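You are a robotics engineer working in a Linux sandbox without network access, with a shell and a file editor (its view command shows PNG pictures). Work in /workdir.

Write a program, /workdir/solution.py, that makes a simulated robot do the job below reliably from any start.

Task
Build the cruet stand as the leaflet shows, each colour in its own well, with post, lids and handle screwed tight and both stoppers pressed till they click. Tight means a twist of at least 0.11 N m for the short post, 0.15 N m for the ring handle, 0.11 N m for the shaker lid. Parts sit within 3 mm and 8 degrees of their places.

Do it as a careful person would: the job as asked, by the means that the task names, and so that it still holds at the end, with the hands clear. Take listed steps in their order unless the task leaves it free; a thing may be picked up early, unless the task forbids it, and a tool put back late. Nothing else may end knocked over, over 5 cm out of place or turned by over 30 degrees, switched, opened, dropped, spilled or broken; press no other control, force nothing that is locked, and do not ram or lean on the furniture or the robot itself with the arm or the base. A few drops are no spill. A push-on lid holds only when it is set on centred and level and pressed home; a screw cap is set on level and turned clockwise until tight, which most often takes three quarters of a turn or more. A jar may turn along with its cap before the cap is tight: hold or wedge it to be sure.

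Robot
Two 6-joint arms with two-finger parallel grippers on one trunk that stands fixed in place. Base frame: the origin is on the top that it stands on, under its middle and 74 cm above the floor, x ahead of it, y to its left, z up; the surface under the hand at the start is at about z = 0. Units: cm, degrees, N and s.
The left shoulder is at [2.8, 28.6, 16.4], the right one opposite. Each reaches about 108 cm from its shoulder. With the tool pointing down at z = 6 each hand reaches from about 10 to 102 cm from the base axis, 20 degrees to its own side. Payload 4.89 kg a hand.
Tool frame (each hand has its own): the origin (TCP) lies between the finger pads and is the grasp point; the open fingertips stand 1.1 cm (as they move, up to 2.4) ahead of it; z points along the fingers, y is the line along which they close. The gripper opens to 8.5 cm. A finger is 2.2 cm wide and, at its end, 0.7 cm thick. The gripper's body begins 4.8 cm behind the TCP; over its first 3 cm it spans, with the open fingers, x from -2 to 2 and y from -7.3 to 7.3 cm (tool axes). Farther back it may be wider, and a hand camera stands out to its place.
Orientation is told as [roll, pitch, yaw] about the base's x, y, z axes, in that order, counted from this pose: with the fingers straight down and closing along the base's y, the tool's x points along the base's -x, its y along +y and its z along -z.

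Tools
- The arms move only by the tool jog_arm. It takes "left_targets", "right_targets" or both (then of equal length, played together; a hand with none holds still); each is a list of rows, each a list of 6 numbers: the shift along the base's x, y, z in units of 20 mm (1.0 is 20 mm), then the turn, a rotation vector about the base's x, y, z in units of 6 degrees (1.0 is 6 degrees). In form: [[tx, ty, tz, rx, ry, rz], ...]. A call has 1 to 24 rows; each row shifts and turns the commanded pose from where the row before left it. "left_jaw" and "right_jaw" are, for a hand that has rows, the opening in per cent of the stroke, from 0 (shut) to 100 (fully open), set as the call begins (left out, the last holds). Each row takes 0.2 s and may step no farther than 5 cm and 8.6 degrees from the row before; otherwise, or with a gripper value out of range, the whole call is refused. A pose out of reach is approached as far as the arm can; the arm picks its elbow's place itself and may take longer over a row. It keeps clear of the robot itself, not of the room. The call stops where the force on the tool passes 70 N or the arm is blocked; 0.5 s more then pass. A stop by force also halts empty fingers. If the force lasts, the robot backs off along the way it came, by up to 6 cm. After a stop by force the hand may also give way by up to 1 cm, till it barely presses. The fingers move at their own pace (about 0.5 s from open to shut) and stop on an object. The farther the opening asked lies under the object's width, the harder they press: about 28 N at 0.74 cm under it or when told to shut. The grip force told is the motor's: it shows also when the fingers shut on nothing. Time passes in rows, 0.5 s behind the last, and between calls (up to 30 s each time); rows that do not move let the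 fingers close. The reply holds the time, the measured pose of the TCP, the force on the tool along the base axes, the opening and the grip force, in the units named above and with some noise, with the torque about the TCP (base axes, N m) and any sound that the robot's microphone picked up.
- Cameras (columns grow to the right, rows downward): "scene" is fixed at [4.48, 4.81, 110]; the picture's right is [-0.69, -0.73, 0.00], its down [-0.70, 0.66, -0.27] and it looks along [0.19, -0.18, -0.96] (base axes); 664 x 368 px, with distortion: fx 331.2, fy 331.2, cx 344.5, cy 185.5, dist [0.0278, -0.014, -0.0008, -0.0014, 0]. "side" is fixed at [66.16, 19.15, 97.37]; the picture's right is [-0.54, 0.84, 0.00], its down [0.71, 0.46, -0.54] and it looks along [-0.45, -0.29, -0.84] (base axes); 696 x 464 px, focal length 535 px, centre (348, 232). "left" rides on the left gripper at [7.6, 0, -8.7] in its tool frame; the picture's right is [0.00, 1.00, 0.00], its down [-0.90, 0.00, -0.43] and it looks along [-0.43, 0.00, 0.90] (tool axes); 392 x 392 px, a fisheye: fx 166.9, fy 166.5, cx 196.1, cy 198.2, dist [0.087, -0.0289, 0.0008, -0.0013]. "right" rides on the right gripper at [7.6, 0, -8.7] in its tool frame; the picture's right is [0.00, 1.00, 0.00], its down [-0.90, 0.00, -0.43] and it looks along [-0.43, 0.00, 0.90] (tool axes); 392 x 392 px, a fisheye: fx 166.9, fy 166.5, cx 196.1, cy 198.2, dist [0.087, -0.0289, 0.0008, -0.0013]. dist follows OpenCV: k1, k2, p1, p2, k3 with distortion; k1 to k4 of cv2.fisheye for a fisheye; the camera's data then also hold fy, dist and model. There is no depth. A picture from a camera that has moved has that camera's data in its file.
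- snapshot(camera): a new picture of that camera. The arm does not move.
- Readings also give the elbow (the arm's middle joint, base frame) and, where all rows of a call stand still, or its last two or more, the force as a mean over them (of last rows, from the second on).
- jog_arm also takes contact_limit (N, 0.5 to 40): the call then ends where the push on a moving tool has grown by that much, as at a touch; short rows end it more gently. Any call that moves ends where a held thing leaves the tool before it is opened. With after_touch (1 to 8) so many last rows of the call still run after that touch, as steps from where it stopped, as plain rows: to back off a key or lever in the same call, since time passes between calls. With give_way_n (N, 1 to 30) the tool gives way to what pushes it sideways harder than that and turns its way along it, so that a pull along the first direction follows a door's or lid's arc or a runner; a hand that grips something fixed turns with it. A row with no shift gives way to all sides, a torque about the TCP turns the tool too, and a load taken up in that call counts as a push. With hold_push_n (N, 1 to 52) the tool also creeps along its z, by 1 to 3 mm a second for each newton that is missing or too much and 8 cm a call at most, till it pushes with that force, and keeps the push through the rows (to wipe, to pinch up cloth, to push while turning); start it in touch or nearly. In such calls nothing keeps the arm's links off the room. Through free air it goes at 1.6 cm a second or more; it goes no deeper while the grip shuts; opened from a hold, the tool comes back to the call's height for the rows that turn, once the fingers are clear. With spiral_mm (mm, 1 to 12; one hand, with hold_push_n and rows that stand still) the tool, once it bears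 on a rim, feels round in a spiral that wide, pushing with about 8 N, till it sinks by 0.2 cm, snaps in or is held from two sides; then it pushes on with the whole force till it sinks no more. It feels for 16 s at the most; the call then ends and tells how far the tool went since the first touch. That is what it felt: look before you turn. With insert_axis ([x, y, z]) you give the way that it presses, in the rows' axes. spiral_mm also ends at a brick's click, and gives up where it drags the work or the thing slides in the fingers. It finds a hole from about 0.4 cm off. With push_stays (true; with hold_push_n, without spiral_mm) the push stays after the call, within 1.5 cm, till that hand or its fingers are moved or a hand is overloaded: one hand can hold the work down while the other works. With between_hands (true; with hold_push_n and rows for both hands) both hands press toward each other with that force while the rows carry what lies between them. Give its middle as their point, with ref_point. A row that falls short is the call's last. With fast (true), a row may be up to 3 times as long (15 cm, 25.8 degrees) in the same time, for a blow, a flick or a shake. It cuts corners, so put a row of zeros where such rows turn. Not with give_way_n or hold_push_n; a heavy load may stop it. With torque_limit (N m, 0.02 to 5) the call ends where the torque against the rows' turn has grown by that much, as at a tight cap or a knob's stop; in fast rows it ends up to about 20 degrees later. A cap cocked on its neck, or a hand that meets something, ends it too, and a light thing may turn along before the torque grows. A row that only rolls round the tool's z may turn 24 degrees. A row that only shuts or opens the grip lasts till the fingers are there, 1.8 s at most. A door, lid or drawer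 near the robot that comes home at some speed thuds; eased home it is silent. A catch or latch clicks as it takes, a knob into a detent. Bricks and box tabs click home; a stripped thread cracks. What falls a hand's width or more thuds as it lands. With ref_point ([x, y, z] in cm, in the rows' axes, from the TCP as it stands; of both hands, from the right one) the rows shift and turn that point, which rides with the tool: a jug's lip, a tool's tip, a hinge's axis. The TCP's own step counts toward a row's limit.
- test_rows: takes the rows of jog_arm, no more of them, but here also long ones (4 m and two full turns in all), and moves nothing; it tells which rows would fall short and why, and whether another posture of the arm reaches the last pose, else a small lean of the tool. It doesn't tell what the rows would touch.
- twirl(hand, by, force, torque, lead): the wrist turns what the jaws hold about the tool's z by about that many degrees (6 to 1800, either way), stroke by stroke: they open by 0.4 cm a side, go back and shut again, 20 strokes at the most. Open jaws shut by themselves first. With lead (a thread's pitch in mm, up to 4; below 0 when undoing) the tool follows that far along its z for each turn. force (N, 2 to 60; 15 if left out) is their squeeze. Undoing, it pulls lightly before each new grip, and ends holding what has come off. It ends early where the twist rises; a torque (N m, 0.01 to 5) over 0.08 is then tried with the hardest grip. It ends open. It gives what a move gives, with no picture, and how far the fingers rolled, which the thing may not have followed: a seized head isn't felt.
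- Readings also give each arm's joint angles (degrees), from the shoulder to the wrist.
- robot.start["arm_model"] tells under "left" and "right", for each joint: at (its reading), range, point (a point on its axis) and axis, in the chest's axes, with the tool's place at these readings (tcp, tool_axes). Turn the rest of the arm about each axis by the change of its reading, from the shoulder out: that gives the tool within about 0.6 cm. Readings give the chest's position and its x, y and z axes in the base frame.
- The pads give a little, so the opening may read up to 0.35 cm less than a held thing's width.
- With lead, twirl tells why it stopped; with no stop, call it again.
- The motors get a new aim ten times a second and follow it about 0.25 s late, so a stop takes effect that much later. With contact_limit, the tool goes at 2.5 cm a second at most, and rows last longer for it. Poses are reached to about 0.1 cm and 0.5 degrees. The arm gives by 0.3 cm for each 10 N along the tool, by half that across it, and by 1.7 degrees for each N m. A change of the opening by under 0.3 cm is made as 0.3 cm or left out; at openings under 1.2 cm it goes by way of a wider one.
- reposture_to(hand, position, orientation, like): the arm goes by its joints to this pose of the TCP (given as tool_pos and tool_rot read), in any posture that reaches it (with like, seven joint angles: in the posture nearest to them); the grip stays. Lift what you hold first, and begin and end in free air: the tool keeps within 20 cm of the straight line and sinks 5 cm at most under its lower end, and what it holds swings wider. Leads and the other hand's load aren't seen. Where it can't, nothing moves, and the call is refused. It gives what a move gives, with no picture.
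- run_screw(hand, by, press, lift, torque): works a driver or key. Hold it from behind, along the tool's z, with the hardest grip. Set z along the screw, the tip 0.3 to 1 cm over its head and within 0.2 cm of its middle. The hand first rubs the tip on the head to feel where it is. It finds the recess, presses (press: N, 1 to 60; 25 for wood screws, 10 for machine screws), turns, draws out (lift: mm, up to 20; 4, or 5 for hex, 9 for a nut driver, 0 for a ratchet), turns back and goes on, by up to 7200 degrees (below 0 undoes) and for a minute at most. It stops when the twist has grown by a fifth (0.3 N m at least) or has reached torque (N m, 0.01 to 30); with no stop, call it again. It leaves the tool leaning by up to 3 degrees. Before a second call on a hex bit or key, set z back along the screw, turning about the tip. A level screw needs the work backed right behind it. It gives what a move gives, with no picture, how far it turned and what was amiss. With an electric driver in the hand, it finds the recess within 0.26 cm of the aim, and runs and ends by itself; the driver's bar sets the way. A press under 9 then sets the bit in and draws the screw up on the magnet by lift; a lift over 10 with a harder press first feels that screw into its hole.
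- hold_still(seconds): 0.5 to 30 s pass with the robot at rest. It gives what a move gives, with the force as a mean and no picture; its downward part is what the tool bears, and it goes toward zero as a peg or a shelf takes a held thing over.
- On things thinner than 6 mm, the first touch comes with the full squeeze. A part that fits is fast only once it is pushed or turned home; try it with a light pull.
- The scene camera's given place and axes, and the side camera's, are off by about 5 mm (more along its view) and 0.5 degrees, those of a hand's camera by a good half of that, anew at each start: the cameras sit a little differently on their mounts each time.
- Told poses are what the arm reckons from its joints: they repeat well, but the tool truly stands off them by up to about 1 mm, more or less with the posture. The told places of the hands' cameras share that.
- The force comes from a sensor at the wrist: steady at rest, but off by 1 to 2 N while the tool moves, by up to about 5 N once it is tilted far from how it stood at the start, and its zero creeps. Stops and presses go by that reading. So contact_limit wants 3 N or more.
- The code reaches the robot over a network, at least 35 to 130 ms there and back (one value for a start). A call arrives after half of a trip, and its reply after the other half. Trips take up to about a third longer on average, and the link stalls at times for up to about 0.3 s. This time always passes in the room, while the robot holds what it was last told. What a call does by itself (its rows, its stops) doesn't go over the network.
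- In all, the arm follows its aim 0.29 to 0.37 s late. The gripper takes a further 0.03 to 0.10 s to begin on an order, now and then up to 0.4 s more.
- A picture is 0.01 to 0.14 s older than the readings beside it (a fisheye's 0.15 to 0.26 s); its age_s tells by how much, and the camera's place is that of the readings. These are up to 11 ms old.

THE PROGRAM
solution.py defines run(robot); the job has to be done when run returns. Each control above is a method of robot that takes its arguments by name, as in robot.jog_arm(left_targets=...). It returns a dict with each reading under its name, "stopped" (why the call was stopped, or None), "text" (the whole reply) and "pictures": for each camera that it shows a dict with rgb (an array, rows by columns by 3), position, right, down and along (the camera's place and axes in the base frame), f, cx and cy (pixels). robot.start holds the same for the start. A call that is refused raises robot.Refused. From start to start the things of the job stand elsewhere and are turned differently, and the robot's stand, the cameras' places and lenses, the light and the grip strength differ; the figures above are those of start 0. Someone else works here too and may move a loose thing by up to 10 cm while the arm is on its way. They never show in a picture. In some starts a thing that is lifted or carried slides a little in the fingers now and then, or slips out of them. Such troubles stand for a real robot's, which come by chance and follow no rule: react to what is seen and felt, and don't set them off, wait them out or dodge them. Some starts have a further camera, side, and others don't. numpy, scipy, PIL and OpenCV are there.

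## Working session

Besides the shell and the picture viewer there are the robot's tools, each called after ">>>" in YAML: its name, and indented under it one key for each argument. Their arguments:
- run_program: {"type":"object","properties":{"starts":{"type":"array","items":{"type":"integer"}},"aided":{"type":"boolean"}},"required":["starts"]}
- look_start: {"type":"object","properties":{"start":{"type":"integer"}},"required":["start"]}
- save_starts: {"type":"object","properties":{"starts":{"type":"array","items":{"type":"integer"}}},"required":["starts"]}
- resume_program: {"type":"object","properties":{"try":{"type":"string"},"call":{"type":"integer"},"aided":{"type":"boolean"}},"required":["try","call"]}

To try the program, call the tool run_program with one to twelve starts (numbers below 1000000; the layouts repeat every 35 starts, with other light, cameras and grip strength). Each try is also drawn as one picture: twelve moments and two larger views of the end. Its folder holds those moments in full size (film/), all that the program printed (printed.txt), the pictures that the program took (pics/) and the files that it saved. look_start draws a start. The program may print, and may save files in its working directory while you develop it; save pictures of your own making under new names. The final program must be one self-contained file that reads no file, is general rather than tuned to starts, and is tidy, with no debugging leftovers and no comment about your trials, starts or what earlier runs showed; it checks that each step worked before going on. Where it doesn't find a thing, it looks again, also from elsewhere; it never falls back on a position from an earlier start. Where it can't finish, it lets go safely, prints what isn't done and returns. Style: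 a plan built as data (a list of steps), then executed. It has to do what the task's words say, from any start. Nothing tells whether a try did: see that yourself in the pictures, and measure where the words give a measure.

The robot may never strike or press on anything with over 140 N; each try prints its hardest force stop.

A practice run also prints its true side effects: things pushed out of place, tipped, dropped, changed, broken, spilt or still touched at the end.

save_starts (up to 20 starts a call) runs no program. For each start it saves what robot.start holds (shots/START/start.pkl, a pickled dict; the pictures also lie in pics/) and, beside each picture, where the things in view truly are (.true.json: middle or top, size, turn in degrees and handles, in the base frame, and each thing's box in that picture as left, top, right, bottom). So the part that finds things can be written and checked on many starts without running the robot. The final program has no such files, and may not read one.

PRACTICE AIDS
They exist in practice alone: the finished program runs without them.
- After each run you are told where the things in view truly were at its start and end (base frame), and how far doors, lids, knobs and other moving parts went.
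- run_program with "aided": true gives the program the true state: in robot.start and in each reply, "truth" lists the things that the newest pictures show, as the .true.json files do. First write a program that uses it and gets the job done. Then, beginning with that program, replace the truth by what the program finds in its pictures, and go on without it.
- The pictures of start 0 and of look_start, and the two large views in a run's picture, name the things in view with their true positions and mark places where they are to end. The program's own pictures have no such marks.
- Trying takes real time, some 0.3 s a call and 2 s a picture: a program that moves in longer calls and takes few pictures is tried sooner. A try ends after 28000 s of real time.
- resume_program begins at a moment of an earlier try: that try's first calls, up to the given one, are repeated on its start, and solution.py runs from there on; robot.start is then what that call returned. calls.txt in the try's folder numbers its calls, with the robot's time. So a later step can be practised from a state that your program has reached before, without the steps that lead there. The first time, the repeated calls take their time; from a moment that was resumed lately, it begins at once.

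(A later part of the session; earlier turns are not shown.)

>>> run_program:
  starts: [16,4,9,10,12,14,15,17]
  aided: true

```text
start 16: the program ran to its end; ended at 279 s after 256 calls; force stops 0; side effects: none; picture: runs/049_start16/film.png
truly, at the start (base frame, cm): cruet stand foot middle [32.5, 5.5, 1.6], turned -83.0 degrees; guard plate middle [30.9, -33.9, 0.9], turned -104.0 degrees; oil cruet middle [12.3, -12.0, 5.9], turned -127.0 degrees; vinegar cruet middle [53.0, 43.8, 5.9], turned -82.0 degrees; salt shaker middle [21.0, -10.8, 3.5], turned -95.0 degrees; pepper shaker middle [43.7, 7.6, 3.5], turned 112.0 degrees; toothpick cup middle [22.0, -3.9, 3.1], turned 83.0 degrees; short post middle [28.6, 24.8, 0.9], turned 90.0 degrees; ring handle middle [46.2, 23.7, 0.6], turned -55.0 degrees; shaker lid middle [43.6, -5.4, 0.9], turned 78.0 degrees; shaker lid middle [20.3, 34.1, 0.9], turned -146.0 degrees; cruet stopper middle [18.1, 41.3, 1.3], turned -73.0 degrees; cruet stopper middle [19.2, 7.4, 1.3], turned 123.0 degrees; parts block middle [43.0, 33.5, 1.2], turned -90.0 degrees; leaflet middle [65.4, 13.6, 13.3], turned -91.0 degrees
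truly, at the end (base frame, cm): cruet stand foot middle [32.5, 5.5, 1.6], turned -83.0 degrees; guard plate middle [30.9, -33.9, 0.9], turned -104.0 degrees; oil cruet middle [12.3, -12.0, 5.9], turned -127.0 degrees; vinegar cruet middle [53.0, 43.8, 5.9], turned -82.0 degrees; salt shaker middle [21.0, -10.8, 3.5], turned -95.0 degrees; pepper shaker middle [43.7, 7.6, 3.5], turned 112.0 degrees; toothpick cup middle [22.0, -3.9, 3.1], turned 83.0 degrees; short post middle [28.6, 24.8, 0.9], turned 90.0 degrees; ring handle middle [46.2, 23.7, 0.6], turned -55.0 degrees; shaker lid middle [43.6, -5.4, 0.9], turned 78.0 degrees; shaker lid middle [20.3, 34.1, 0.9], turned -146.0 degrees; cruet stopper middle [18.1, 41.3, 1.3], turned -73.0 degrees; cruet stopper middle [19.2, 7.4, 1.3], turned 123.0 degrees
 of type 'numpy.bool'

find the parts: can't multiply sequence by non-int of type 'numpy.bool'
  File "solution.py", line 1990, in recover
    self.eyes.search()
    ~~~~~~~~~~~~~~~~^^
  File "solution.py", line 1337, in search
    self.identify(self.views_of_table(shift), self.cell.missing)
    ~~~~~~~~~~~~~^^^^^^^^^^^^^^^^^^^^^^^^^^^^^^^^^^^^^^^^^^^^^^^
  File "solution.py", line 1294, in identify
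    masks, ways = self.masks(views, *beneath), self.ways_of(thing, deck)
                                               ~~~~~~~~~~~~^^^^^^^^^^^^^
  File "solution.py", line 1280, in ways_of
    ways = thing.kind.resting_ways(thing.kind in self.cell.fallen)
  File "solution.py", line 335, in resting_ways
    return ways + [on_side(UP * self.axis_height, 0)] * (self.rolls and (fallen or self.height > self.width))
                  ~~~~~~~~~~~~~~~~~~~~~~~~~~~~~~~~~~~~^~~~~~~~~~~~~~~~~~~~~~~~~~~~~~~~~~~~~~~~~~~~~~~~~~~~~~~
TypeError: can't multiply sequence by non-int of type 'numpy.bool'

find the parts: can't multiply sequence by non-int of type 'numpy.bool'
  File "solution.py", line 1990, in recover
    self.eyes.search()
    ~~~~~~~~~~~~~~~~^^
  File "solution.py", line 1337, in search
    self.identify(self.views_of_table(shift), self.cell.missing)
    ~~~~~~~~~~~~~^^^^^^^^^^^^^^^^^^^^^^^^^^^^^^^^^^^^^^^^^^^^^^^
  File "solution.py", line 1294, in identify
    masks, ways = self.masks(views, *beneath), self.ways_of(thing, deck)
                                               ~~~~~~~~~~~~^^^^^^^^^^^^^
  File "solution.py", line 1280, in ways_of
    ways = thing.kind.resting_ways(thing.kind in self.cell.fallen)
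  File "solution.py", line 335, in resting_ways
    return ways + [on_side(UP * self.axis_height, 0)] * (self.rolls and (fallen or self.height > self.width))
                  ~~~~~~~~~~~~~~~~~~~~~~~~~~~~~~~~~~~~^~~~~~~~~~~~~~~~~~~~~~~~~~~~~~~~~~~~~~~~~~~~~~~~~~~~~~~
TypeError: can't multiply sequence by non-int of type 'numpy.bool'

Not done: find the parts; make room for the shoulders; screw the post onto the foot; lay the guard plate on the post; stand the cup in its well; stand the pepper shaker in its well; stand the salt shaker in its well; screw a lid onto the pepper shaker; screw a lid onto the salt shaker; stand the vinegar cruet in its well; stand the oil cruet in its well; press a stopper into the vinegar cruet; press a stopper into the oil cruet; screw the ring handle onto the post; take the hands away
calls 0:0 end 256 robot 278 s real 127 s

start 4: the program ran to its end; ended at 289 s after 256 calls; force stops 0; side effects: none; picture: runs/049_start4/film.png
truly, at the start (base frame, cm): cruet stand foot middle [35.0, -5.5, 1.6], turned -90.0 degrees; guard plate middle [48.0, -34.0, 0.9], turned -114.0 degrees; oil cruet middle [17.3, -47.1, 5.9], turned 102.0 degrees; vinegar cruet middle [23.1, 32.5, 5.9], turned 20.0 degrees; salt shaker middle [41.5, -18.7, 3.5], turned -111.0 degrees; pepper shaker middle [46.8, 33.9, 3.5], turned 100.0 degrees; toothpick cup middle [27.0, -52.0, 3.1], turned 9.0 degrees; short post middle [28.8, 5.7, 0.9], turned -170.0 degrees; ring handle middle [49.8, -7.1, 0.6], turned -40.0 degrees; shaker lid middle [31.5, -21.1, 0.9], turned -77.0 degrees; shaker lid middle [36.1, 14.2, 0.9], turned -58.0 degrees; cruet stopper middle [18.1, 13.4, 1.3], turned -51.0 degrees; cruet stopper middle [45.0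, 2.3, 1.3], turned 148.0 degrees; leaflet middle [69.0, -4.9, 13.3], turned -89.0 degrees; parts block middle [48.0, 18.5, 1.2], turned -90.0 degrees
truly, at the end (base frame, cm): cruet stand foot middle [35.0, -5.5, 1.6], turned -90.0 degrees; guard plate middle [48.0, -34.0, 0.9], turned -114.0 degrees; oil cruet middle [17.3, -47.1, 5.9], turned 102.0 degrees; vinegar cruet middle [23.2, 32.7, 5.9], turned 23.0 degrees; salt shaker middle [41.5, -18.7, 3.5], turned -111.0 degrees; pepper shaker middle [46.8, 33.9, 3.5], turned 100.0 degrees; toothpick cup middle [27.0, -52.0, 3.1], turned 9.0 degrees; short post middle [28.8, 5.7, 0.9], turned -170.0 degrees; ring handle middle [49.8, -7.1, 0.6], turned -40.0 degrees; shaker lid middle [31.5, -21.1, 0.9], turned -77.0 degrees; shaker lid middle [36.1, 14.2, 0.9], turned -58.0 degrees; cruet stopper middle [18.1, 13.4, 1.3], turned -51.0 degrees; cruet stopper middle [45.0, 2.3, 1.3], turned 148.0 degrees
 of type 'numpy.bool'

find the parts: can't multiply sequence by non-int of type 'numpy.bool'
  File "solution.py", line 1990, in recover
    self.eyes.search()
    ~~~~~~~~~~~~~~~~^^
  File "solution.py", line 1337, in search
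    self.identify(self.views_of_table(shift), self.cell.missing)
    ~~~~~~~~~~~~~^^^^^^^^^^^^^^^^^^^^^^^^^^^^^^^^^^^^^^^^^^^^^^^
  File "solution.py", line 1294, in identify
    masks, ways = self.masks(views, *beneath), self.ways_of(thing, deck)
                                               ~~~~~~~~~~~~^^^^^^^^^^^^^
  File "solution.py", line 1280, in ways_of
    ways = thing.kind.resting_ways(thing.kind in self.cell.fallen)
  File "solution.py", line 335, in resting_ways
    return ways + [on_side(UP * self.axis_height, 0)] * (self.rolls and (fallen or self.height > self.width))
                  ~~~~~~~~~~~~~~~~~~~~~~~~~~~~~~~~~~~~^~~~~~~~~~~~~~~~~~~~~~~~~~~~~~~~~~~~~~~~~~~~~~~~~~~~~~~
TypeError: can't multiply sequence by non-int of type 'numpy.bool'

find the parts: can't multiply sequence by non-int of type 'numpy.bool'
  File "solution.py", line 1990, in recover
    self.eyes.search()
    ~~~~~~~~~~~~~~~~^^
  File "solution.py", line 1337, in search
    self.identify(self.views_of_table(shift), self.cell.missing)
    ~~~~~~~~~~~~~^^^^^^^^^^^^^^^^^^^^^^^^^^^^^^^^^^^^^^^^^^^^^^^
  File "solution.py", line 1294, in identify
    masks, ways = self.masks(views, *beneath), self.ways_of(thing, deck)
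                                               ~~~~~~~~~~~~^^^^^^^^^^^^^
  File "solution.py", line 1280, in ways_of
    ways = thing.kind.resting_ways(thing.kind in self.cell.fallen)
  File "solution.py", line 335, in resting_ways
    return ways + [on_side(UP * self.axis_height, 0)] * (self.rolls and (fallen or self.height > self.width))
                  ~~~~~~~~~~~~~~~~~~~~~~~~~~~~~~~~~~~~^~~~~~~~~~~~~~~~~~~~~~~~~~~~~~~~~~~~~~~~~~~~~~~~~~~~~~~
TypeError: can't multiply sequence by non-int of type 'numpy.bool'

Not done: find the parts; make room for the shoulders; screw the post onto the foot; lay the guard plate on the post; stand the cup in its well; stand the pepper shaker in its well; stand the salt shaker in its well; screw a lid onto the pepper shaker; screw a lid onto the salt shaker; stand the vinegar cruet in its well; stand the oil cruet in its well; press a stopper into the vinegar cruet; press a stopper into the oil cruet; screw the ring handle onto the post; take the hands away
calls 0:0 end 256 robot 288 s real 133 s

start 9: the program ran to its end; ended at 275 s after 256 calls; force stops 0; side effects: none; picture: runs/049_start9/film.png
truly, at the start (base frame, cm): cruet stand foot middle [28.5, 11.0, 1.6], turned -96.0 degrees; guard plate middle [40.3, -25.2, 0.9], turned -79.0 degrees; oil cruet middle [44.7, 9.7, 5.9], turned -121.0 degrees; vinegar cruet middle [27.4, 30.7, 5.9], turned 77.0 degrees; salt shaker middle [27.9, -7.1, 3.5], turned 138.0 degrees; pepper shaker middle [52.6, 32.6, 3.5], turned 89.0 degrees; toothpick cup middle [16.5, -10.5, 3.1], turned 150.0 degrees; short post middle [41.1, 20.0, 0.9], turned 63.0 degrees; ring handle middle [31.2, 52.1, 0.6], turned 98.0 degrees; shaker lid middle [10.8, -28.2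, 0.9], turned 100.0 degrees; shaker lid middle [24.3, 41.3, 0.9], turned 19.0 degrees; cruet stopper middle [37.3, 31.0, 1.3], turned 35.0 degrees; cruet stopper middle [35.5, 48.4, 1.3], turned -159.0 degrees; leaflet middle [66.1, 2.2, 13.3], turned -92.0 degrees; parts block middle [43.0, 38.5, 1.2], turned -90.0 degrees
truly, at the end (base frame, cm): cruet stand foot middle [28.5, 11.0, 1.6], turned -96.0 degrees; guard plate middle [40.3, -25.2, 0.9], turned -79.0 degrees; oil cruet middle [44.7, 9.7, 5.9], turned -121.0 degrees; vinegar cruet middle [27.4, 30.7, 5.9], turned 77.0 degrees; salt shaker middle [27.9, -7.1, 3.5], turned 138.0 degrees; pepper shaker middle [52.6, 32.6, 3.5], turned 89.0 degrees; toothpick cup middle [16.5, -10.5, 3.1], turned 150.0 degrees; short post middle [41.1, 20.0, 0.9], turned 63.0 degrees; ring handle middle [31.2, 52.1, 0.6], turned 98.0 degrees; shaker lid middle [10.8, -28.2, 0.9], turned 100.0 degrees; shaker lid middle [24.3, 41.3, 0.9], turned 19.0 degrees; cruet stopper middle [37.3, 31.0, 1.3], turned 35.0 degrees; cruet stopper middle [35.5, 48.4, 1.3], turned -159.0 degrees
 of type 'numpy.bool'

find the parts: can't multiply sequence by non-int of type 'numpy.bool'
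  File "solution.py", line 1990, in recover
    self.eyes.search()
    ~~~~~~~~~~~~~~~~^^
  File "solution.py", line 1337, in search
    self.identify(self.views_of_table(shift), self.cell.missing)
    ~~~~~~~~~~~~~^^^^^^^^^^^^^^^^^^^^^^^^^^^^^^^^^^^^^^^^^^^^^^^
  File "solution.py", line 1294, in identify
    masks, ways = self.masks(views, *beneath), self.ways_of(thing, deck)
                                               ~~~~~~~~~~~~^^^^^^^^^^^^^
  File "solution.py", line 1280, in ways_of
    ways = thing.kind.resting_ways(thing.kind in self.cell.fallen)
  File "solution.py", line 335, in resting_ways
    return ways + [on_side(UP * self.axis_height, 0)] * (self.rolls and (fallen or self.height > self.width))
                  ~~~~~~~~~~~~~~~~~~~~~~~~~~~~~~~~~~~~^~~~~~~~~~~~~~~~~~~~~~~~~~~~~~~~~~~~~~~~~~~~~~~~~~~~~~~
TypeError: can't multiply sequence by non-int of type 'numpy.bool'

find the parts: can't multiply sequence by non-int of type 'numpy.bool'
  File "solution.py", line 1990, in recover
    self.eyes.search()
    ~~~~~~~~~~~~~~~~^^
  File "solution.py", line 1337, in search
    self.identify(self.views_of_table(shift), self.cell.missing)
    ~~~~~~~~~~~~~^^^^^^^^^^^^^^^^^^^^^^^^^^^^^^^^^^^^^^^^^^^^^^^
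  File "solution.py", line 1294, in identify
    masks, ways = self.masks(views, *beneath), self.ways_of(thing, deck)
                                               ~~~~~~~~~~~~^^^^^^^^^^^^^
  File "solution.py", line 1280, in ways_of
    ways = thing.kind.resting_ways(thing.kind in self.cell.fallen)
  File "solution.py", line 335, in resting_ways
    return ways + [on_side(UP * self.axis_height, 0)] * (self.rolls and (fallen or self.height > self.width))
                  ~~~~~~~~~~~~~~~~~~~~~~~~~~~~~~~~~~~~^~~~~~~~~~~~~~~~~~~~~~~~~~~~~~~~~~~~~~~~~~~~~~~~~~~~~~~
TypeError: can't multiply sequence by non-int of type 'numpy.bool'

Not done: find the parts; make room for the shoulders; screw the post onto the foot; lay the guard plate on the post; stand the cup in its well; stand the pepper shaker in its well; stand the salt shaker in its well; screw a lid onto the pepper shaker; screw a lid onto the salt shaker; stand the vinegar cruet in its well; stand the oil cruet in its well; press a stopper into the vinegar cruet; press a stopper into the oil cruet; screw the ring handle onto the post; take the hands away
calls 0:0 end 256 robot 274 s real 122 s

start 10: the program ran to its end; ended at 289 s after 256 calls; force stops 0; side effects: none; picture: runs/049_start10/film.png
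truly, at the start (base frame, cm): cruet stand foot middle [37.4, 12.7, 1.6], turned 157.0 degrees; guard plate middle [58.1, -18.3, 0.9], turned -92.0 degrees; oil cruet middle [22.3, -30.8, 2.5], turned -97.0 degrees; vinegar cruet middle [26.2, 36.2, 5.9], turned -162.0 degrees; salt shaker middle [40.4, -16.5, 3.5], turned 95.0 degrees; pepper shaker middle [21.8, 4.0, 3.5], turned -159.0 degrees; toothpick cup middle [45.8, -20.5, 3.1], turned 73.0 degrees; short post middle [35.4, 31.4, 0.9], turned 150.0 degrees; ring handle middle [55.1, 35.0, 0.6], turned -171.0 degrees; shaker lid middle [20.9, -7.6, 0.9], turned -7.0 degrees; shaker lid middle [41.7, 30.6, 0.9], turned 96.0 degrees; cruet stopper middle [21.8, 28.5, 1.3], turned 2.0 degrees; cruet stopper middle [20.6, 16.2, 1.3], turned 176.0 degrees; parts block middle [48.0, 33.5, 1.2], turned -90.0 degrees; leaflet middle [70.8, 13.5, 13.3], turned -89.0 degrees
truly, at the end (base frame, cm): cruet stand foot middle [37.4, 12.7, 1.6], turned 157.0 degrees; guard plate middle [58.1, -18.3, 0.9], turned -92.0 degrees; oil cruet middle [22.3, -30.8, 2.5], turned -97.0 degrees; vinegar cruet middle [26.3, 36.2, 5.9], turned -162.0 degrees; salt shaker middle [40.4, -16.5, 3.5], turned 95.0 degrees; pepper shaker middle [21.8, 4.0, 3.5], turned -159.0 degrees; toothpick cup middle [45.8, -20.5, 3.1], turned 73.0 degrees; short post middle [35.4, 31.4, 0.9], turned 150.0 degrees; ring handle middle [55.1, 35.0, 0.6], turned -171.0 degrees; shaker lid middle [20.9, -7.6, 0.9], turned -7.0 degrees; shaker lid middle [41.7, 30.6, 0.9], turned 96.0 degrees; cruet stopper middle [21.8, 28.5, 1.3], turned 2.0 degrees; cruet stopper middle [20.6, 16.2, 1.3], turned 176.0 degrees
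 of type 'numpy.bool'

find the parts: can't multiply sequence by non-int of type 'numpy.bool'
  File "solution.py", line 1990, in recover
    self.eyes.search()
    ~~~~~~~~~~~~~~~~^^
  File "solution.py", line 1337, in search
    self.identify(self.views_of_table(shift), self.cell.missing)
    ~~~~~~~~~~~~~^^^^^^^^^^^^^^^^^^^^^^^^^^^^^^^^^^^^^^^^^^^^^^^
  File "solution.py", line 1294, in identify
    masks, ways = self.masks(views, *beneath), self.ways_of(thing, deck)
                                               ~~~~~~~~~~~~^^^^^^^^^^^^^
  File "solution.py", line 1280, in ways_of
    ways = thing.kind.resting_ways(thing.kind in self.cell.fallen)
  File "solution.py", line 335, in resting_ways
    return ways + [on_side(UP * self.axis_height, 0)] * (self.rolls and (fallen or self.height > self.width))
                  ~~~~~~~~~~~~~~~~~~~~~~~~~~~~~~~~~~~~^~~~~~~~~~~~~~~~~~~~~~~~~~~~~~~~~~~~~~~~~~~~~~~~~~~~~~~
TypeError: can't multiply sequence by non-int of type 'numpy.bool'

find the parts: can't multiply sequence by non-int of type 'numpy.bool'
  File "solution.py", line 1990, in recover
    self.eyes.search()
    ~~~~~~~~~~~~~~~~^^
  File "solution.py", line 1337, in search
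    self.identify(self.views_of_table(shift), self.cell.missing)
    ~~~~~~~~~~~~~^^^^^^^^^^^^^^^^^^^^^^^^^^^^^^^^^^^^^^^^^^^^^^^
  File "solution.py", line 1294, in identify
    masks, ways = self.masks(views, *beneath), self.ways_of(thing, deck)
                                               ~~~~~~~~~~~~^^^^^^^^^^^^^
  File "solution.py", line 1280, in ways_of
    ways = thing.kind.resting_ways(thing.kind in self.cell.fallen)
  File "solution.py", line 335, in resting_ways
    return ways + [on_side(UP * self.axis_height, 0)] * (self.rolls and (fallen or self.height > self.width))
                  ~~~~~~~~~~~~~~~~~~~~~~~~~~~~~~~~~~~~^~~~~~~~~~~~~~~~~~~~~~~~~~~~~~~~~~~~~~~~~~~~~~~~~~~~~~~
TypeError: can't multiply sequence by non-int of type 'numpy.bool'

Not done: find the parts; make room for the shoulders; screw the post onto the foot; lay the guard plate on the post; stand the cup in its well; stand the pepper shaker in its well; stand the salt shaker in its well; screw a lid onto the pepper shaker; screw a lid onto the salt shaker; stand the vinegar cruet in its well; stand the oil cruet in its well; press a stopper into the vinegar cruet; press a stopper into the oil cruet; screw the ring handle onto the post; take the hands away
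calls 0:0 end 256 robot 289 s real 131 s

start 12: the program ran to its end; ended at 283 s after 256 calls; force stops 0; side effects: none; picture: runs/049_start12/film.png
truly, at the start (base frame, cm): cruet stand foot middle [35.6, 9.4, 1.6], turned -4.0 degrees; guard plate middle [39.1, -19.9, 0.9], turned -175.0 degrees; oil cruet middle [39.0, -3.4, 5.9], turned -70.0 degrees; vinegar cruet middle [11.5, 10.8, 5.9], turned -13.0 degrees; salt shaker middle [25.2, -25.4, 3.5], turned -135.0 degrees; pepper shaker middle [51.0, 7.0, 3.5], turned 5.0 degrees; toothpick cup middle [24.8, -18.4, 3.1], turned -143.0 degrees; short post middle [36.9, 42.1, 0.9], turned 3.0 degrees; ring handle middle [65.7, 35.4, 0.6], turned -18.0 degrees; shaker lid middle [28.0, -2.4, 0.9], turned 2.0 degrees; shaker lid middle [31.7, 23.6, 0.9], turned 138.0 degrees; cruet stopper middle [19.4, 21.5, 1.3], turned 30.0 degrees; cruet stopper middle [40.9, 21.0, 1.3], turned 66.0 degrees; parts block middle [48.0, 28.5, 1.2], turned -90.0 degrees; leaflet middle [68.3, 2.9, 13.3], turned -97.0 degrees
truly, at the end (base frame, cm): cruet stand foot middle [35.6, 9.4, 1.6], turned -4.0 degrees; guard plate middle [39.1, -19.9, 0.9], turned -175.0 degrees; oil cruet middle [39.0, -3.4, 5.9], turned -70.0 degrees; vinegar cruet middle [11.5, 10.8, 5.9], turned -13.0 degrees; salt shaker middle [25.2, -25.4, 3.5], turned -135.0 degrees; pepper shaker middle [51.0, 7.0, 3.5], turned 5.0 degrees; toothpick cup middle [24.8, -18.4, 3.1], turned -143.0 degrees; short post middle [36.9, 42.1, 0.9], turned 3.0 degrees; ring handle middle [65.7, 35.4, 0.6], turned -18.0 degrees; shaker lid middle [28.0, -2.4, 0.9], turned 2.0 degrees; shaker lid middle [31.7, 23.6, 0.9], turned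 138.0 degrees; cruet stopper middle [19.4, 21.5, 1.3], turned 30.0 degrees; cruet stopper middle [40.9, 21.0, 1.3], turned 66.0 degrees
 of type 'numpy.bool'

find the parts: can't multiply sequence by non-int of type 'numpy.bool'
  File "solution.py", line 1990, in recover
    self.eyes.search()
    ~~~~~~~~~~~~~~~~^^
  File "solution.py", line 1337, in search
    self.identify(self.views_of_table(shift), self.cell.missing)
    ~~~~~~~~~~~~~^^^^^^^^^^^^^^^^^^^^^^^^^^^^^^^^^^^^^^^^^^^^^^^
  File "solution.py", line 1294, in identify
    masks, ways = self.masks(views, *beneath), self.ways_of(thing, deck)
                                               ~~~~~~~~~~~~^^^^^^^^^^^^^
  File "solution.py", line 1280, in ways_of
    ways = thing.kind.resting_ways(thing.kind in self.cell.fallen)
  File "solution.py", line 335, in resting_ways
    return ways + [on_side(UP * self.axis_height, 0)] * (self.rolls and (fallen or self.height > self.width))
                  ~~~~~~~~~~~~~~~~~~~~~~~~~~~~~~~~~~~~^~~~~~~~~~~~~~~~~~~~~~~~~~~~~~~~~~~~~~~~~~~~~~~~~~~~~~~
TypeError: can't multiply sequence by non-int of type 'numpy.bool'

find the parts: can't multiply sequence by non-int of type 'numpy.bool'
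  File "solution.py", line 1990, in recover
    self.eyes.search()
    ~~~~~~~~~~~~~~~~^^
  File "solution.py", line 1337, in search
    self.identify(self.views_of_table(shift), self.cell.missing)
    ~~~~~~~~~~~~~^^^^^^^^^^^^^^^^^^^^^^^^^^^^^^^^^^^^^^^^^^^^^^^
  File "solution.py", line 1294, in identify
    masks, ways = self.masks(views, *beneath), self.ways_of(thing, deck)
                                               ~~~~~~~~~~~~^^^^^^^^^^^^^
  File "solution.py", line 1280, in ways_of
    ways = thing.kind.resting_ways(thing.kind in self.cell.fallen)
  File "solution.py", line 335, in resting_ways
    return ways + [on_side(UP * self.axis_height, 0)] * (self.rolls and (fallen or self.height > self.width))
                  ~~~~~~~~~~~~~~~~~~~~~~~~~~~~~~~~~~~~^~~~~~~~~~~~~~~~~~~~~~~~~~~~~~~~~~~~~~~~~~~~~~~~~~~~~~~
TypeError: can't multiply sequence by non-int of type 'numpy.bool'

Not done: find the parts; make room for the shoulders; screw the post onto the foot; lay the guard plate on the post; stand the cup in its well; stand the pepper shaker in its well; stand the salt shaker in its well; screw a lid onto the pepper shaker; screw a lid onto the salt shaker; stand the vinegar cruet in its well; stand the oil cruet in its well; press a stopper into the vinegar cruet; press a stopper into the oil cruet; screw the ring handle onto the post; take the hands away
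calls 0:0 end 256 robot 283 s real 125 s

start 14: the program ran to its end; ended at 277 s after 256 calls; force stops 0; side effects: none; picture: runs/049_start14/film.png
truly, at the start (base frame, cm): cruet stand foot middle [29.7, -9.9, 1.6], turned 157.0 degrees; guard plate middle [44.8, -36.6, 0.9], turned -173.0 degrees; oil cruet middle [21.9, -24.8, 5.9], turned -4.0 degrees; vinegar cruet middle [32.2, 26.3, 5.9], turned 120.0 degrees; salt shaker middle [44.5, -15.7, 3.5], turned 71.0 degrees; pepper shaker middle [12.3, -3.2, 3.5], turned 170.0 degrees; toothpick cup middle [14.9, -15.6, 3.1], turned -167.0 degrees; short post middle [47.3, -1.9, 0.9], turned 34.0 degrees; ring handle middle [43.0, 8.2, 0.6], turned 58.0 degrees; shaker lid middle [30.6, -26.4, 0.9], turned -98.0 degrees; shaker lid middle [29.5, 17.8, 0.9], turned -38.0 degrees; cruet stopper middle [11.8, 9.4, 1.3], turned -9.0 degrees; cruet stopper middle [30.8, 12.0, 1.3], turned -96.0 degrees; leaflet middle [64.7, -4.4, 13.3], turned -86.0 degrees; parts block middle [43.0, 18.5, 1.2], turned -90.0 degrees
truly, at the end (base frame, cm): cruet stand foot middle [29.7, -9.9, 1.6], turned 157.0 degrees; guard plate middle [44.8, -36.6, 0.9], turned -173.0 degrees; oil cruet middle [21.9, -24.8, 5.9], turned -4.0 degrees; vinegar cruet middle [32.2, 26.3, 5.9], turned 120.0 degrees; salt shaker middle [44.5, -15.7, 3.5], turned 71.0 degrees; pepper shaker middle [12.3, -3.2, 3.5], turned 170.0 degrees; toothpick cup middle [14.9, -15.6, 3.1], turned -167.0 degrees; short post middle [47.3, -1.9, 0.9], turned 34.0 degrees; ring handle middle [43.0, 8.2, 0.6], turned 58.0 degrees; shaker lid middle [30.6, -26.4, 0.9], turned -98.0 degrees; shaker lid middle [29.5, 17.8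, 0.9], turned -38.0 degrees; cruet stopper middle [11.8, 9.4, 1.3], turned -9.0 degrees; cruet stopper middle [30.8, 12.0, 1.3], turned -96.0 degrees
 of type 'numpy.bool'

find the parts: can't multiply sequence by non-int of type 'numpy.bool'
  File "solution.py", line 1990, in recover
    self.eyes.search()
    ~~~~~~~~~~~~~~~~^^
  File "solution.py", line 1337, in search
    self.identify(self.views_of_table(shift), self.cell.missing)
    ~~~~~~~~~~~~~^^^^^^^^^^^^^^^^^^^^^^^^^^^^^^^^^^^^^^^^^^^^^^^
  File "solution.py", line 1294, in identify
    masks, ways = self.masks(views, *beneath), self.ways_of(thing, deck)
                                               ~~~~~~~~~~~~^^^^^^^^^^^^^
  File "solution.py", line 1280, in ways_of
    ways = thing.kind.resting_ways(thing.kind in self.cell.fallen)
  File "solution.py", line 335, in resting_ways
    return ways + [on_side(UP * self.axis_height, 0)] * (self.rolls and (fallen or self.height > self.width))
                  ~~~~~~~~~~~~~~~~~~~~~~~~~~~~~~~~~~~~^~~~~~~~~~~~~~~~~~~~~~~~~~~~~~~~~~~~~~~~~~~~~~~~~~~~~~~
TypeError: can't multiply sequence by non-int of type 'numpy.bool'

find the parts: can't multiply sequence by non-int of type 'numpy.bool'
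  File "solution.py", line 1990, in recover
    self.eyes.search()
    ~~~~~~~~~~~~~~~~^^
  File "solution.py", line 1337, in search
    self.identify(self.views_of_table(shift), self.cell.missing)
    ~~~~~~~~~~~~~^^^^^^^^^^^^^^^^^^^^^^^^^^^^^^^^^^^^^^^^^^^^^^^
  File "solution.py", line 1294, in identify
    masks, ways = self.masks(views, *beneath), self.ways_of(thing, deck)
                                               ~~~~~~~~~~~~^^^^^^^^^^^^^
  File "solution.py", line 1280, in ways_of
    ways = thing.kind.resting_ways(thing.kind in self.cell.fallen)
  File "solution.py", line 335, in resting_ways
    return ways + [on_side(UP * self.axis_height, 0)] * (self.rolls and (fallen or self.height > self.width))
                  ~~~~~~~~~~~~~~~~~~~~~~~~~~~~~~~~~~~~^~~~~~~~~~~~~~~~~~~~~~~~~~~~~~~~~~~~~~~~~~~~~~~~~~~~~~~
TypeError: can't multiply sequence by non-int of type 'numpy.bool'

Not done: find the parts; make room for the shoulders; screw the post onto the foot; lay the guard plate on the post; stand the cup in its well; stand the pepper shaker in its well; stand the salt shaker in its well; screw a lid onto the pepper shaker; screw a lid onto the salt shaker; stand the vinegar cruet in its well; stand the oil cruet in its well; press a stopper into the vinegar cruet; press a stopper into the oil cruet; screw the ring handle onto the post; take the hands away
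calls 0:0 end 256 robot 276 s real 126 s

start 15: the program ran to its end; ended at 279 s after 256 calls; force stops 0; side effects: none; picture: runs/049_start15/film.png
truly, at the start (base frame, cm): cruet stand foot middle [41.3, 8.2, 1.6], turned -134.0 degrees; guard plate middle [39.6, -23.2, 0.9], turned 75.0 degrees; oil cruet middle [11.5, -17.5, 5.9], turned 11.0 degrees; vinegar cruet middle [11.6, 2.8, 5.9], turned 119.0 degrees; salt shaker middle [26.1, -13.8, 3.5], turned -80.0 degrees; pepper shaker middle [35.9, 37.7, 3.5], turned 43.0 degrees; toothpick cup middle [26.2, -30.4, 3.1], turned 134.0 degrees; short post middle [23.4, 5.0, 0.9], turned -123.0 degrees; ring handle middle [10.3, 19.7, 0.6], turned -150.0 degrees; shaker lid middle [20.4, -24.4, 0.9], turned 117.0 degrees; shaker lid middle [22.6, 38.2, 0.9], turned 69.0 degrees; cruet stopper middle [37.9, 43.6, 1.3], turned -71.0 degrees; cruet stopper middle [23.9, 32.3, 1.3], turned 180.0 degrees; leaflet middle [65.7, 9.3, 13.3], turned -89.0 degrees; parts block middle [43.0, 28.5, 1.2], turned -90.0 degrees
truly, at the end (base frame, cm): cruet stand foot middle [41.3, 8.2, 1.6], turned -134.0 degrees; guard plate middle [39.6, -23.2, 0.9], turned 75.0 degrees; oil cruet middle [11.5, -17.5, 5.9], turned 11.0 degrees; vinegar cruet middle [11.6, 2.8, 5.9], turned 119.0 degrees; salt shaker middle [26.1, -13.8, 3.5], turned -80.0 degrees; pepper shaker middle [35.9, 37.7, 3.5], turned 43.0 degrees; toothpick cup middle [26.2, -30.4, 3.1], turned 134.0 degrees; short post middle [23.4, 5.0, 0.9], turned -123.0 degrees; ring handle middle [10.3, 19.7, 0.6], turned -150.0 degrees; shaker lid middle [20.4, -24.4, 0.9], turned 117.0 degrees; shaker lid middle [22.6, 38.2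, 0.9], turned 69.0 degrees; cruet stopper middle [37.9, 43.6, 1.3], turned -71.0 degrees; cruet stopper middle [23.9, 32.3, 1.3], turned 180.0 degrees
 of type 'numpy.bool'

find the parts: can't multiply sequence by non-int of type 'numpy.bool'
  File "solution.py", line 1990, in recover
    self.eyes.search()
    ~~~~~~~~~~~~~~~~^^
  File "solution.py", line 1337, in search
    self.identify(self.views_of_table(shift), self.cell.missing)
    ~~~~~~~~~~~~~^^^^^^^^^^^^^^^^^^^^^^^^^^^^^^^^^^^^^^^^^^^^^^^
  File "solution.py", line 1294, in identify
    masks, ways = self.masks(views, *beneath), self.ways_of(thing, deck)
                                               ~~~~~~~~~~~~^^^^^^^^^^^^^
  File "solution.py", line 1280, in ways_of
    ways = thing.kind.resting_ways(thing.kind in self.cell.fallen)
  File "solution.py", line 335, in resting_ways
    return ways + [on_side(UP * self.axis_height, 0)] * (self.rolls and (fallen or self.height > self.width))
                  ~~~~~~~~~~~~~~~~~~~~~~~~~~~~~~~~~~~~^~~~~~~~~~~~~~~~~~~~~~~~~~~~~~~~~~~~~~~~~~~~~~~~~~~~~~~
TypeError: can't multiply sequence by non-int of type 'numpy.bool'

find the parts: can't multiply sequence by non-int of type 'numpy.bool'
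  File "solution.py", line 1990, in recover
    self.eyes.search()
    ~~~~~~~~~~~~~~~~^^
  File "solution.py", line 1337, in search
    self.identify(self.views_of_table(shift), self.cell.missing)
    ~~~~~~~~~~~~~^^^^^^^^^^^^^^^^^^^^^^^^^^^^^^^^^^^^^^^^^^^^^^^
  File "solution.py", line 1294, in identify
    masks, ways = self.masks(views, *beneath), self.ways_of(thing, deck)
                                               ~~~~~~~~~~~~^^^^^^^^^^^^^
  File "solution.py", line 1280, in ways_of
    ways = thing.kind.resting_ways(thing.kind in self.cell.fallen)
  File "solution.py", line 335, in resting_ways
    return ways + [on_side(UP * self.axis_height, 0)] * (self.rolls and (fallen or self.height > self.width))
                  ~~~~~~~~~~~~~~~~~~~~~~~~~~~~~~~~~~~~^~~~~~~~~~~~~~~~~~~~~~~~~~~~~~~~~~~~~~~~~~~~~~~~~~~~~~~
TypeError: can't multiply sequence by non-int of type 'numpy.bool'

Not done: find the parts; make room for the shoulders; screw the post onto the foot; lay the guard plate on the post; stand the cup in its well; stand the pepper shaker in its well; stand the salt shaker in its well; screw a lid onto the pepper shaker; screw a lid onto the salt shaker; stand the vinegar cruet in its well; stand the oil cruet in its well; press a stopper into the vinegar cruet; press a stopper into the oil cruet; screw the ring handle onto the post; take the hands away
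calls 0:0 end 256 robot 278 s real 124 s

start 17: the program ran to its end; ended at 276 s after 256 calls; force stops 0; side effects: none; picture: runs/049_start17/film.png
truly, at the start (base frame, cm): cruet stand foot middle [35.1, 4.9, 1.6], turned -93.0 degrees; guard plate middle [51.5, 5.0, 0.9], turned -90.0 degrees; oil cruet middle [19.0, 11.1, 5.9], turned -163.0 degrees; vinegar cruet middle [27.6, 30.3, 5.9], turned -55.0 degrees; salt shaker middle [28.9, -14.7, 3.5], turned 80.0 degrees; pepper shaker middle [26.1, 39.2, 3.5], turned -172.0 degrees; toothpick cup middle [36.2, -27.8, 3.1], turned -117.0 degrees; short post middle [38.2, 19.3, 0.9], turned 170.0 degrees; ring handle middle [50.8, 56.3, 0.6], turned 128.0 degrees; shaker lid middle [38.4, -20.3, 0.9], turned -71.0 degrees; shaker lid middle [27.2, 57.9, 0.9], turned -111.0 degrees; cruet stopper middle [52.4, 49.0, 1.3], turned 157.0 degrees; cruet stopper middle [19.0, 19.6, 1.3], turned 2.0 degrees; leaflet middle [70.2, 20.6, 13.3], turned -89.0 degrees; parts block middle [46.9, 41.1, 1.2], turned -104.0 degrees
truly, at the end (base frame, cm): cruet stand foot middle [35.1, 4.9, 1.6], turned -93.0 degrees; guard plate middle [51.5, 5.0, 0.9], turned -90.0 degrees; oil cruet middle [19.0, 11.1, 5.9], turned -163.0 degrees; vinegar cruet middle [27.6, 30.3, 5.9], turned -55.0 degrees; salt shaker middle [28.9, -14.7, 3.5], turned 80.0 degrees; pepper shaker middle [26.1, 39.2, 3.5], turned -172.0 degrees; toothpick cup middle [36.2, -27.8, 3.1], turned -117.0 degrees; short post middle [38.2, 19.3, 0.9], turned 170.0 degrees; ring handle middle [50.8, 56.3, 0.6], turned 128.0 degrees; shaker lid middle [38.4, -20.3, 0.9], turned -71.0 degrees; shaker lid middle [27.2, 57.9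, 0.9], turned -111.0 degrees; cruet stopper middle [52.4, 49.0, 1.3], turned 157.0 degrees; cruet stopper middle [19.0, 19.6, 1.3], turned 2.0 degrees
 of type 'numpy.bool'

find the parts: can't multiply sequence by non-int of type 'numpy.bool'
  File "solution.py", line 1990, in recover
    self.eyes.search()
    ~~~~~~~~~~~~~~~~^^
  File "solution.py", line 1337, in search
    self.identify(self.views_of_table(shift), self.cell.missing)
    ~~~~~~~~~~~~~^^^^^^^^^^^^^^^^^^^^^^^^^^^^^^^^^^^^^^^^^^^^^^^
  File "solution.py", line 1294, in identify
    masks, ways = self.masks(views, *beneath), self.ways_of(thing, deck)
                                               ~~~~~~~~~~~~^^^^^^^^^^^^^
  File "solution.py", line 1280, in ways_of
    ways = thing.kind.resting_ways(thing.kind in self.cell.fallen)
  File "solution.py", line 335, in resting_ways
    return ways + [on_side(UP * self.axis_height, 0)] * (self.rolls and (fallen or self.height > self.width))
                  ~~~~~~~~~~~~~~~~~~~~~~~~~~~~~~~~~~~~^~~~~~~~~~~~~~~~~~~~~~~~~~~~~~~~~~~~~~~~~~~~~~~~~~~~~~~
TypeError: can't multiply sequence by non-int of type 'numpy.bool'

find the parts: can't multiply sequence by non-int of type 'numpy.bool'
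  File "solution.py", line 1990, in recover
    self.eyes.search()
    ~~~~~~~~~~~~~~~~^^
  File "solution.py", line 1337, in search
    self.identify(self.views_of_table(shift), self.cell.missing)
    ~~~~~~~~~~~~~^^^^^^^^^^^^^^^^^^^^^^^^^^^^^^^^^^^^^^^^^^^^^^^
  File "solution.py", line 1294, in identify
    masks, ways = self.masks(views, *beneath), self.ways_of(thing, deck)
                                               ~~~~~~~~~~~~^^^^^^^^^^^^^
  File "solution.py", line 1280, in ways_of
    ways = thing.kind.resting_ways(thing.kind in self.cell.fallen)
  File "solution.py", line 335, in resting_ways
    return ways + [on_side(UP * self.axis_height, 0)] * (self.rolls and (fallen or self.height > self.width))
                  ~~~~~~~~~~~~~~~~~~~~~~~~~~~~~~~~~~~~^~~~~~~~~~~~~~~~~~~~~~~~~~~~~~~~~~~~~~~~~~~~~~~~~~~~~~~
TypeError: can't multiply sequence by non-int of type 'numpy.bool'

Not done: find the parts; make room for the shoulders; screw the post onto the foot; lay the guard plate on the post; stand the cup in its well; stand the pepper shaker in its well; stand the salt shaker in its well; screw a lid onto the pepper shaker; screw a lid onto the salt shaker; stand the vinegar cruet in its well; stand the oil cruet in its well; press a stopper into the vinegar cruet; press a stopper into the oil cruet; screw the ring handle onto the post; take the hands away
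calls 0:0 end 256 robot 276 s real 124 s
```

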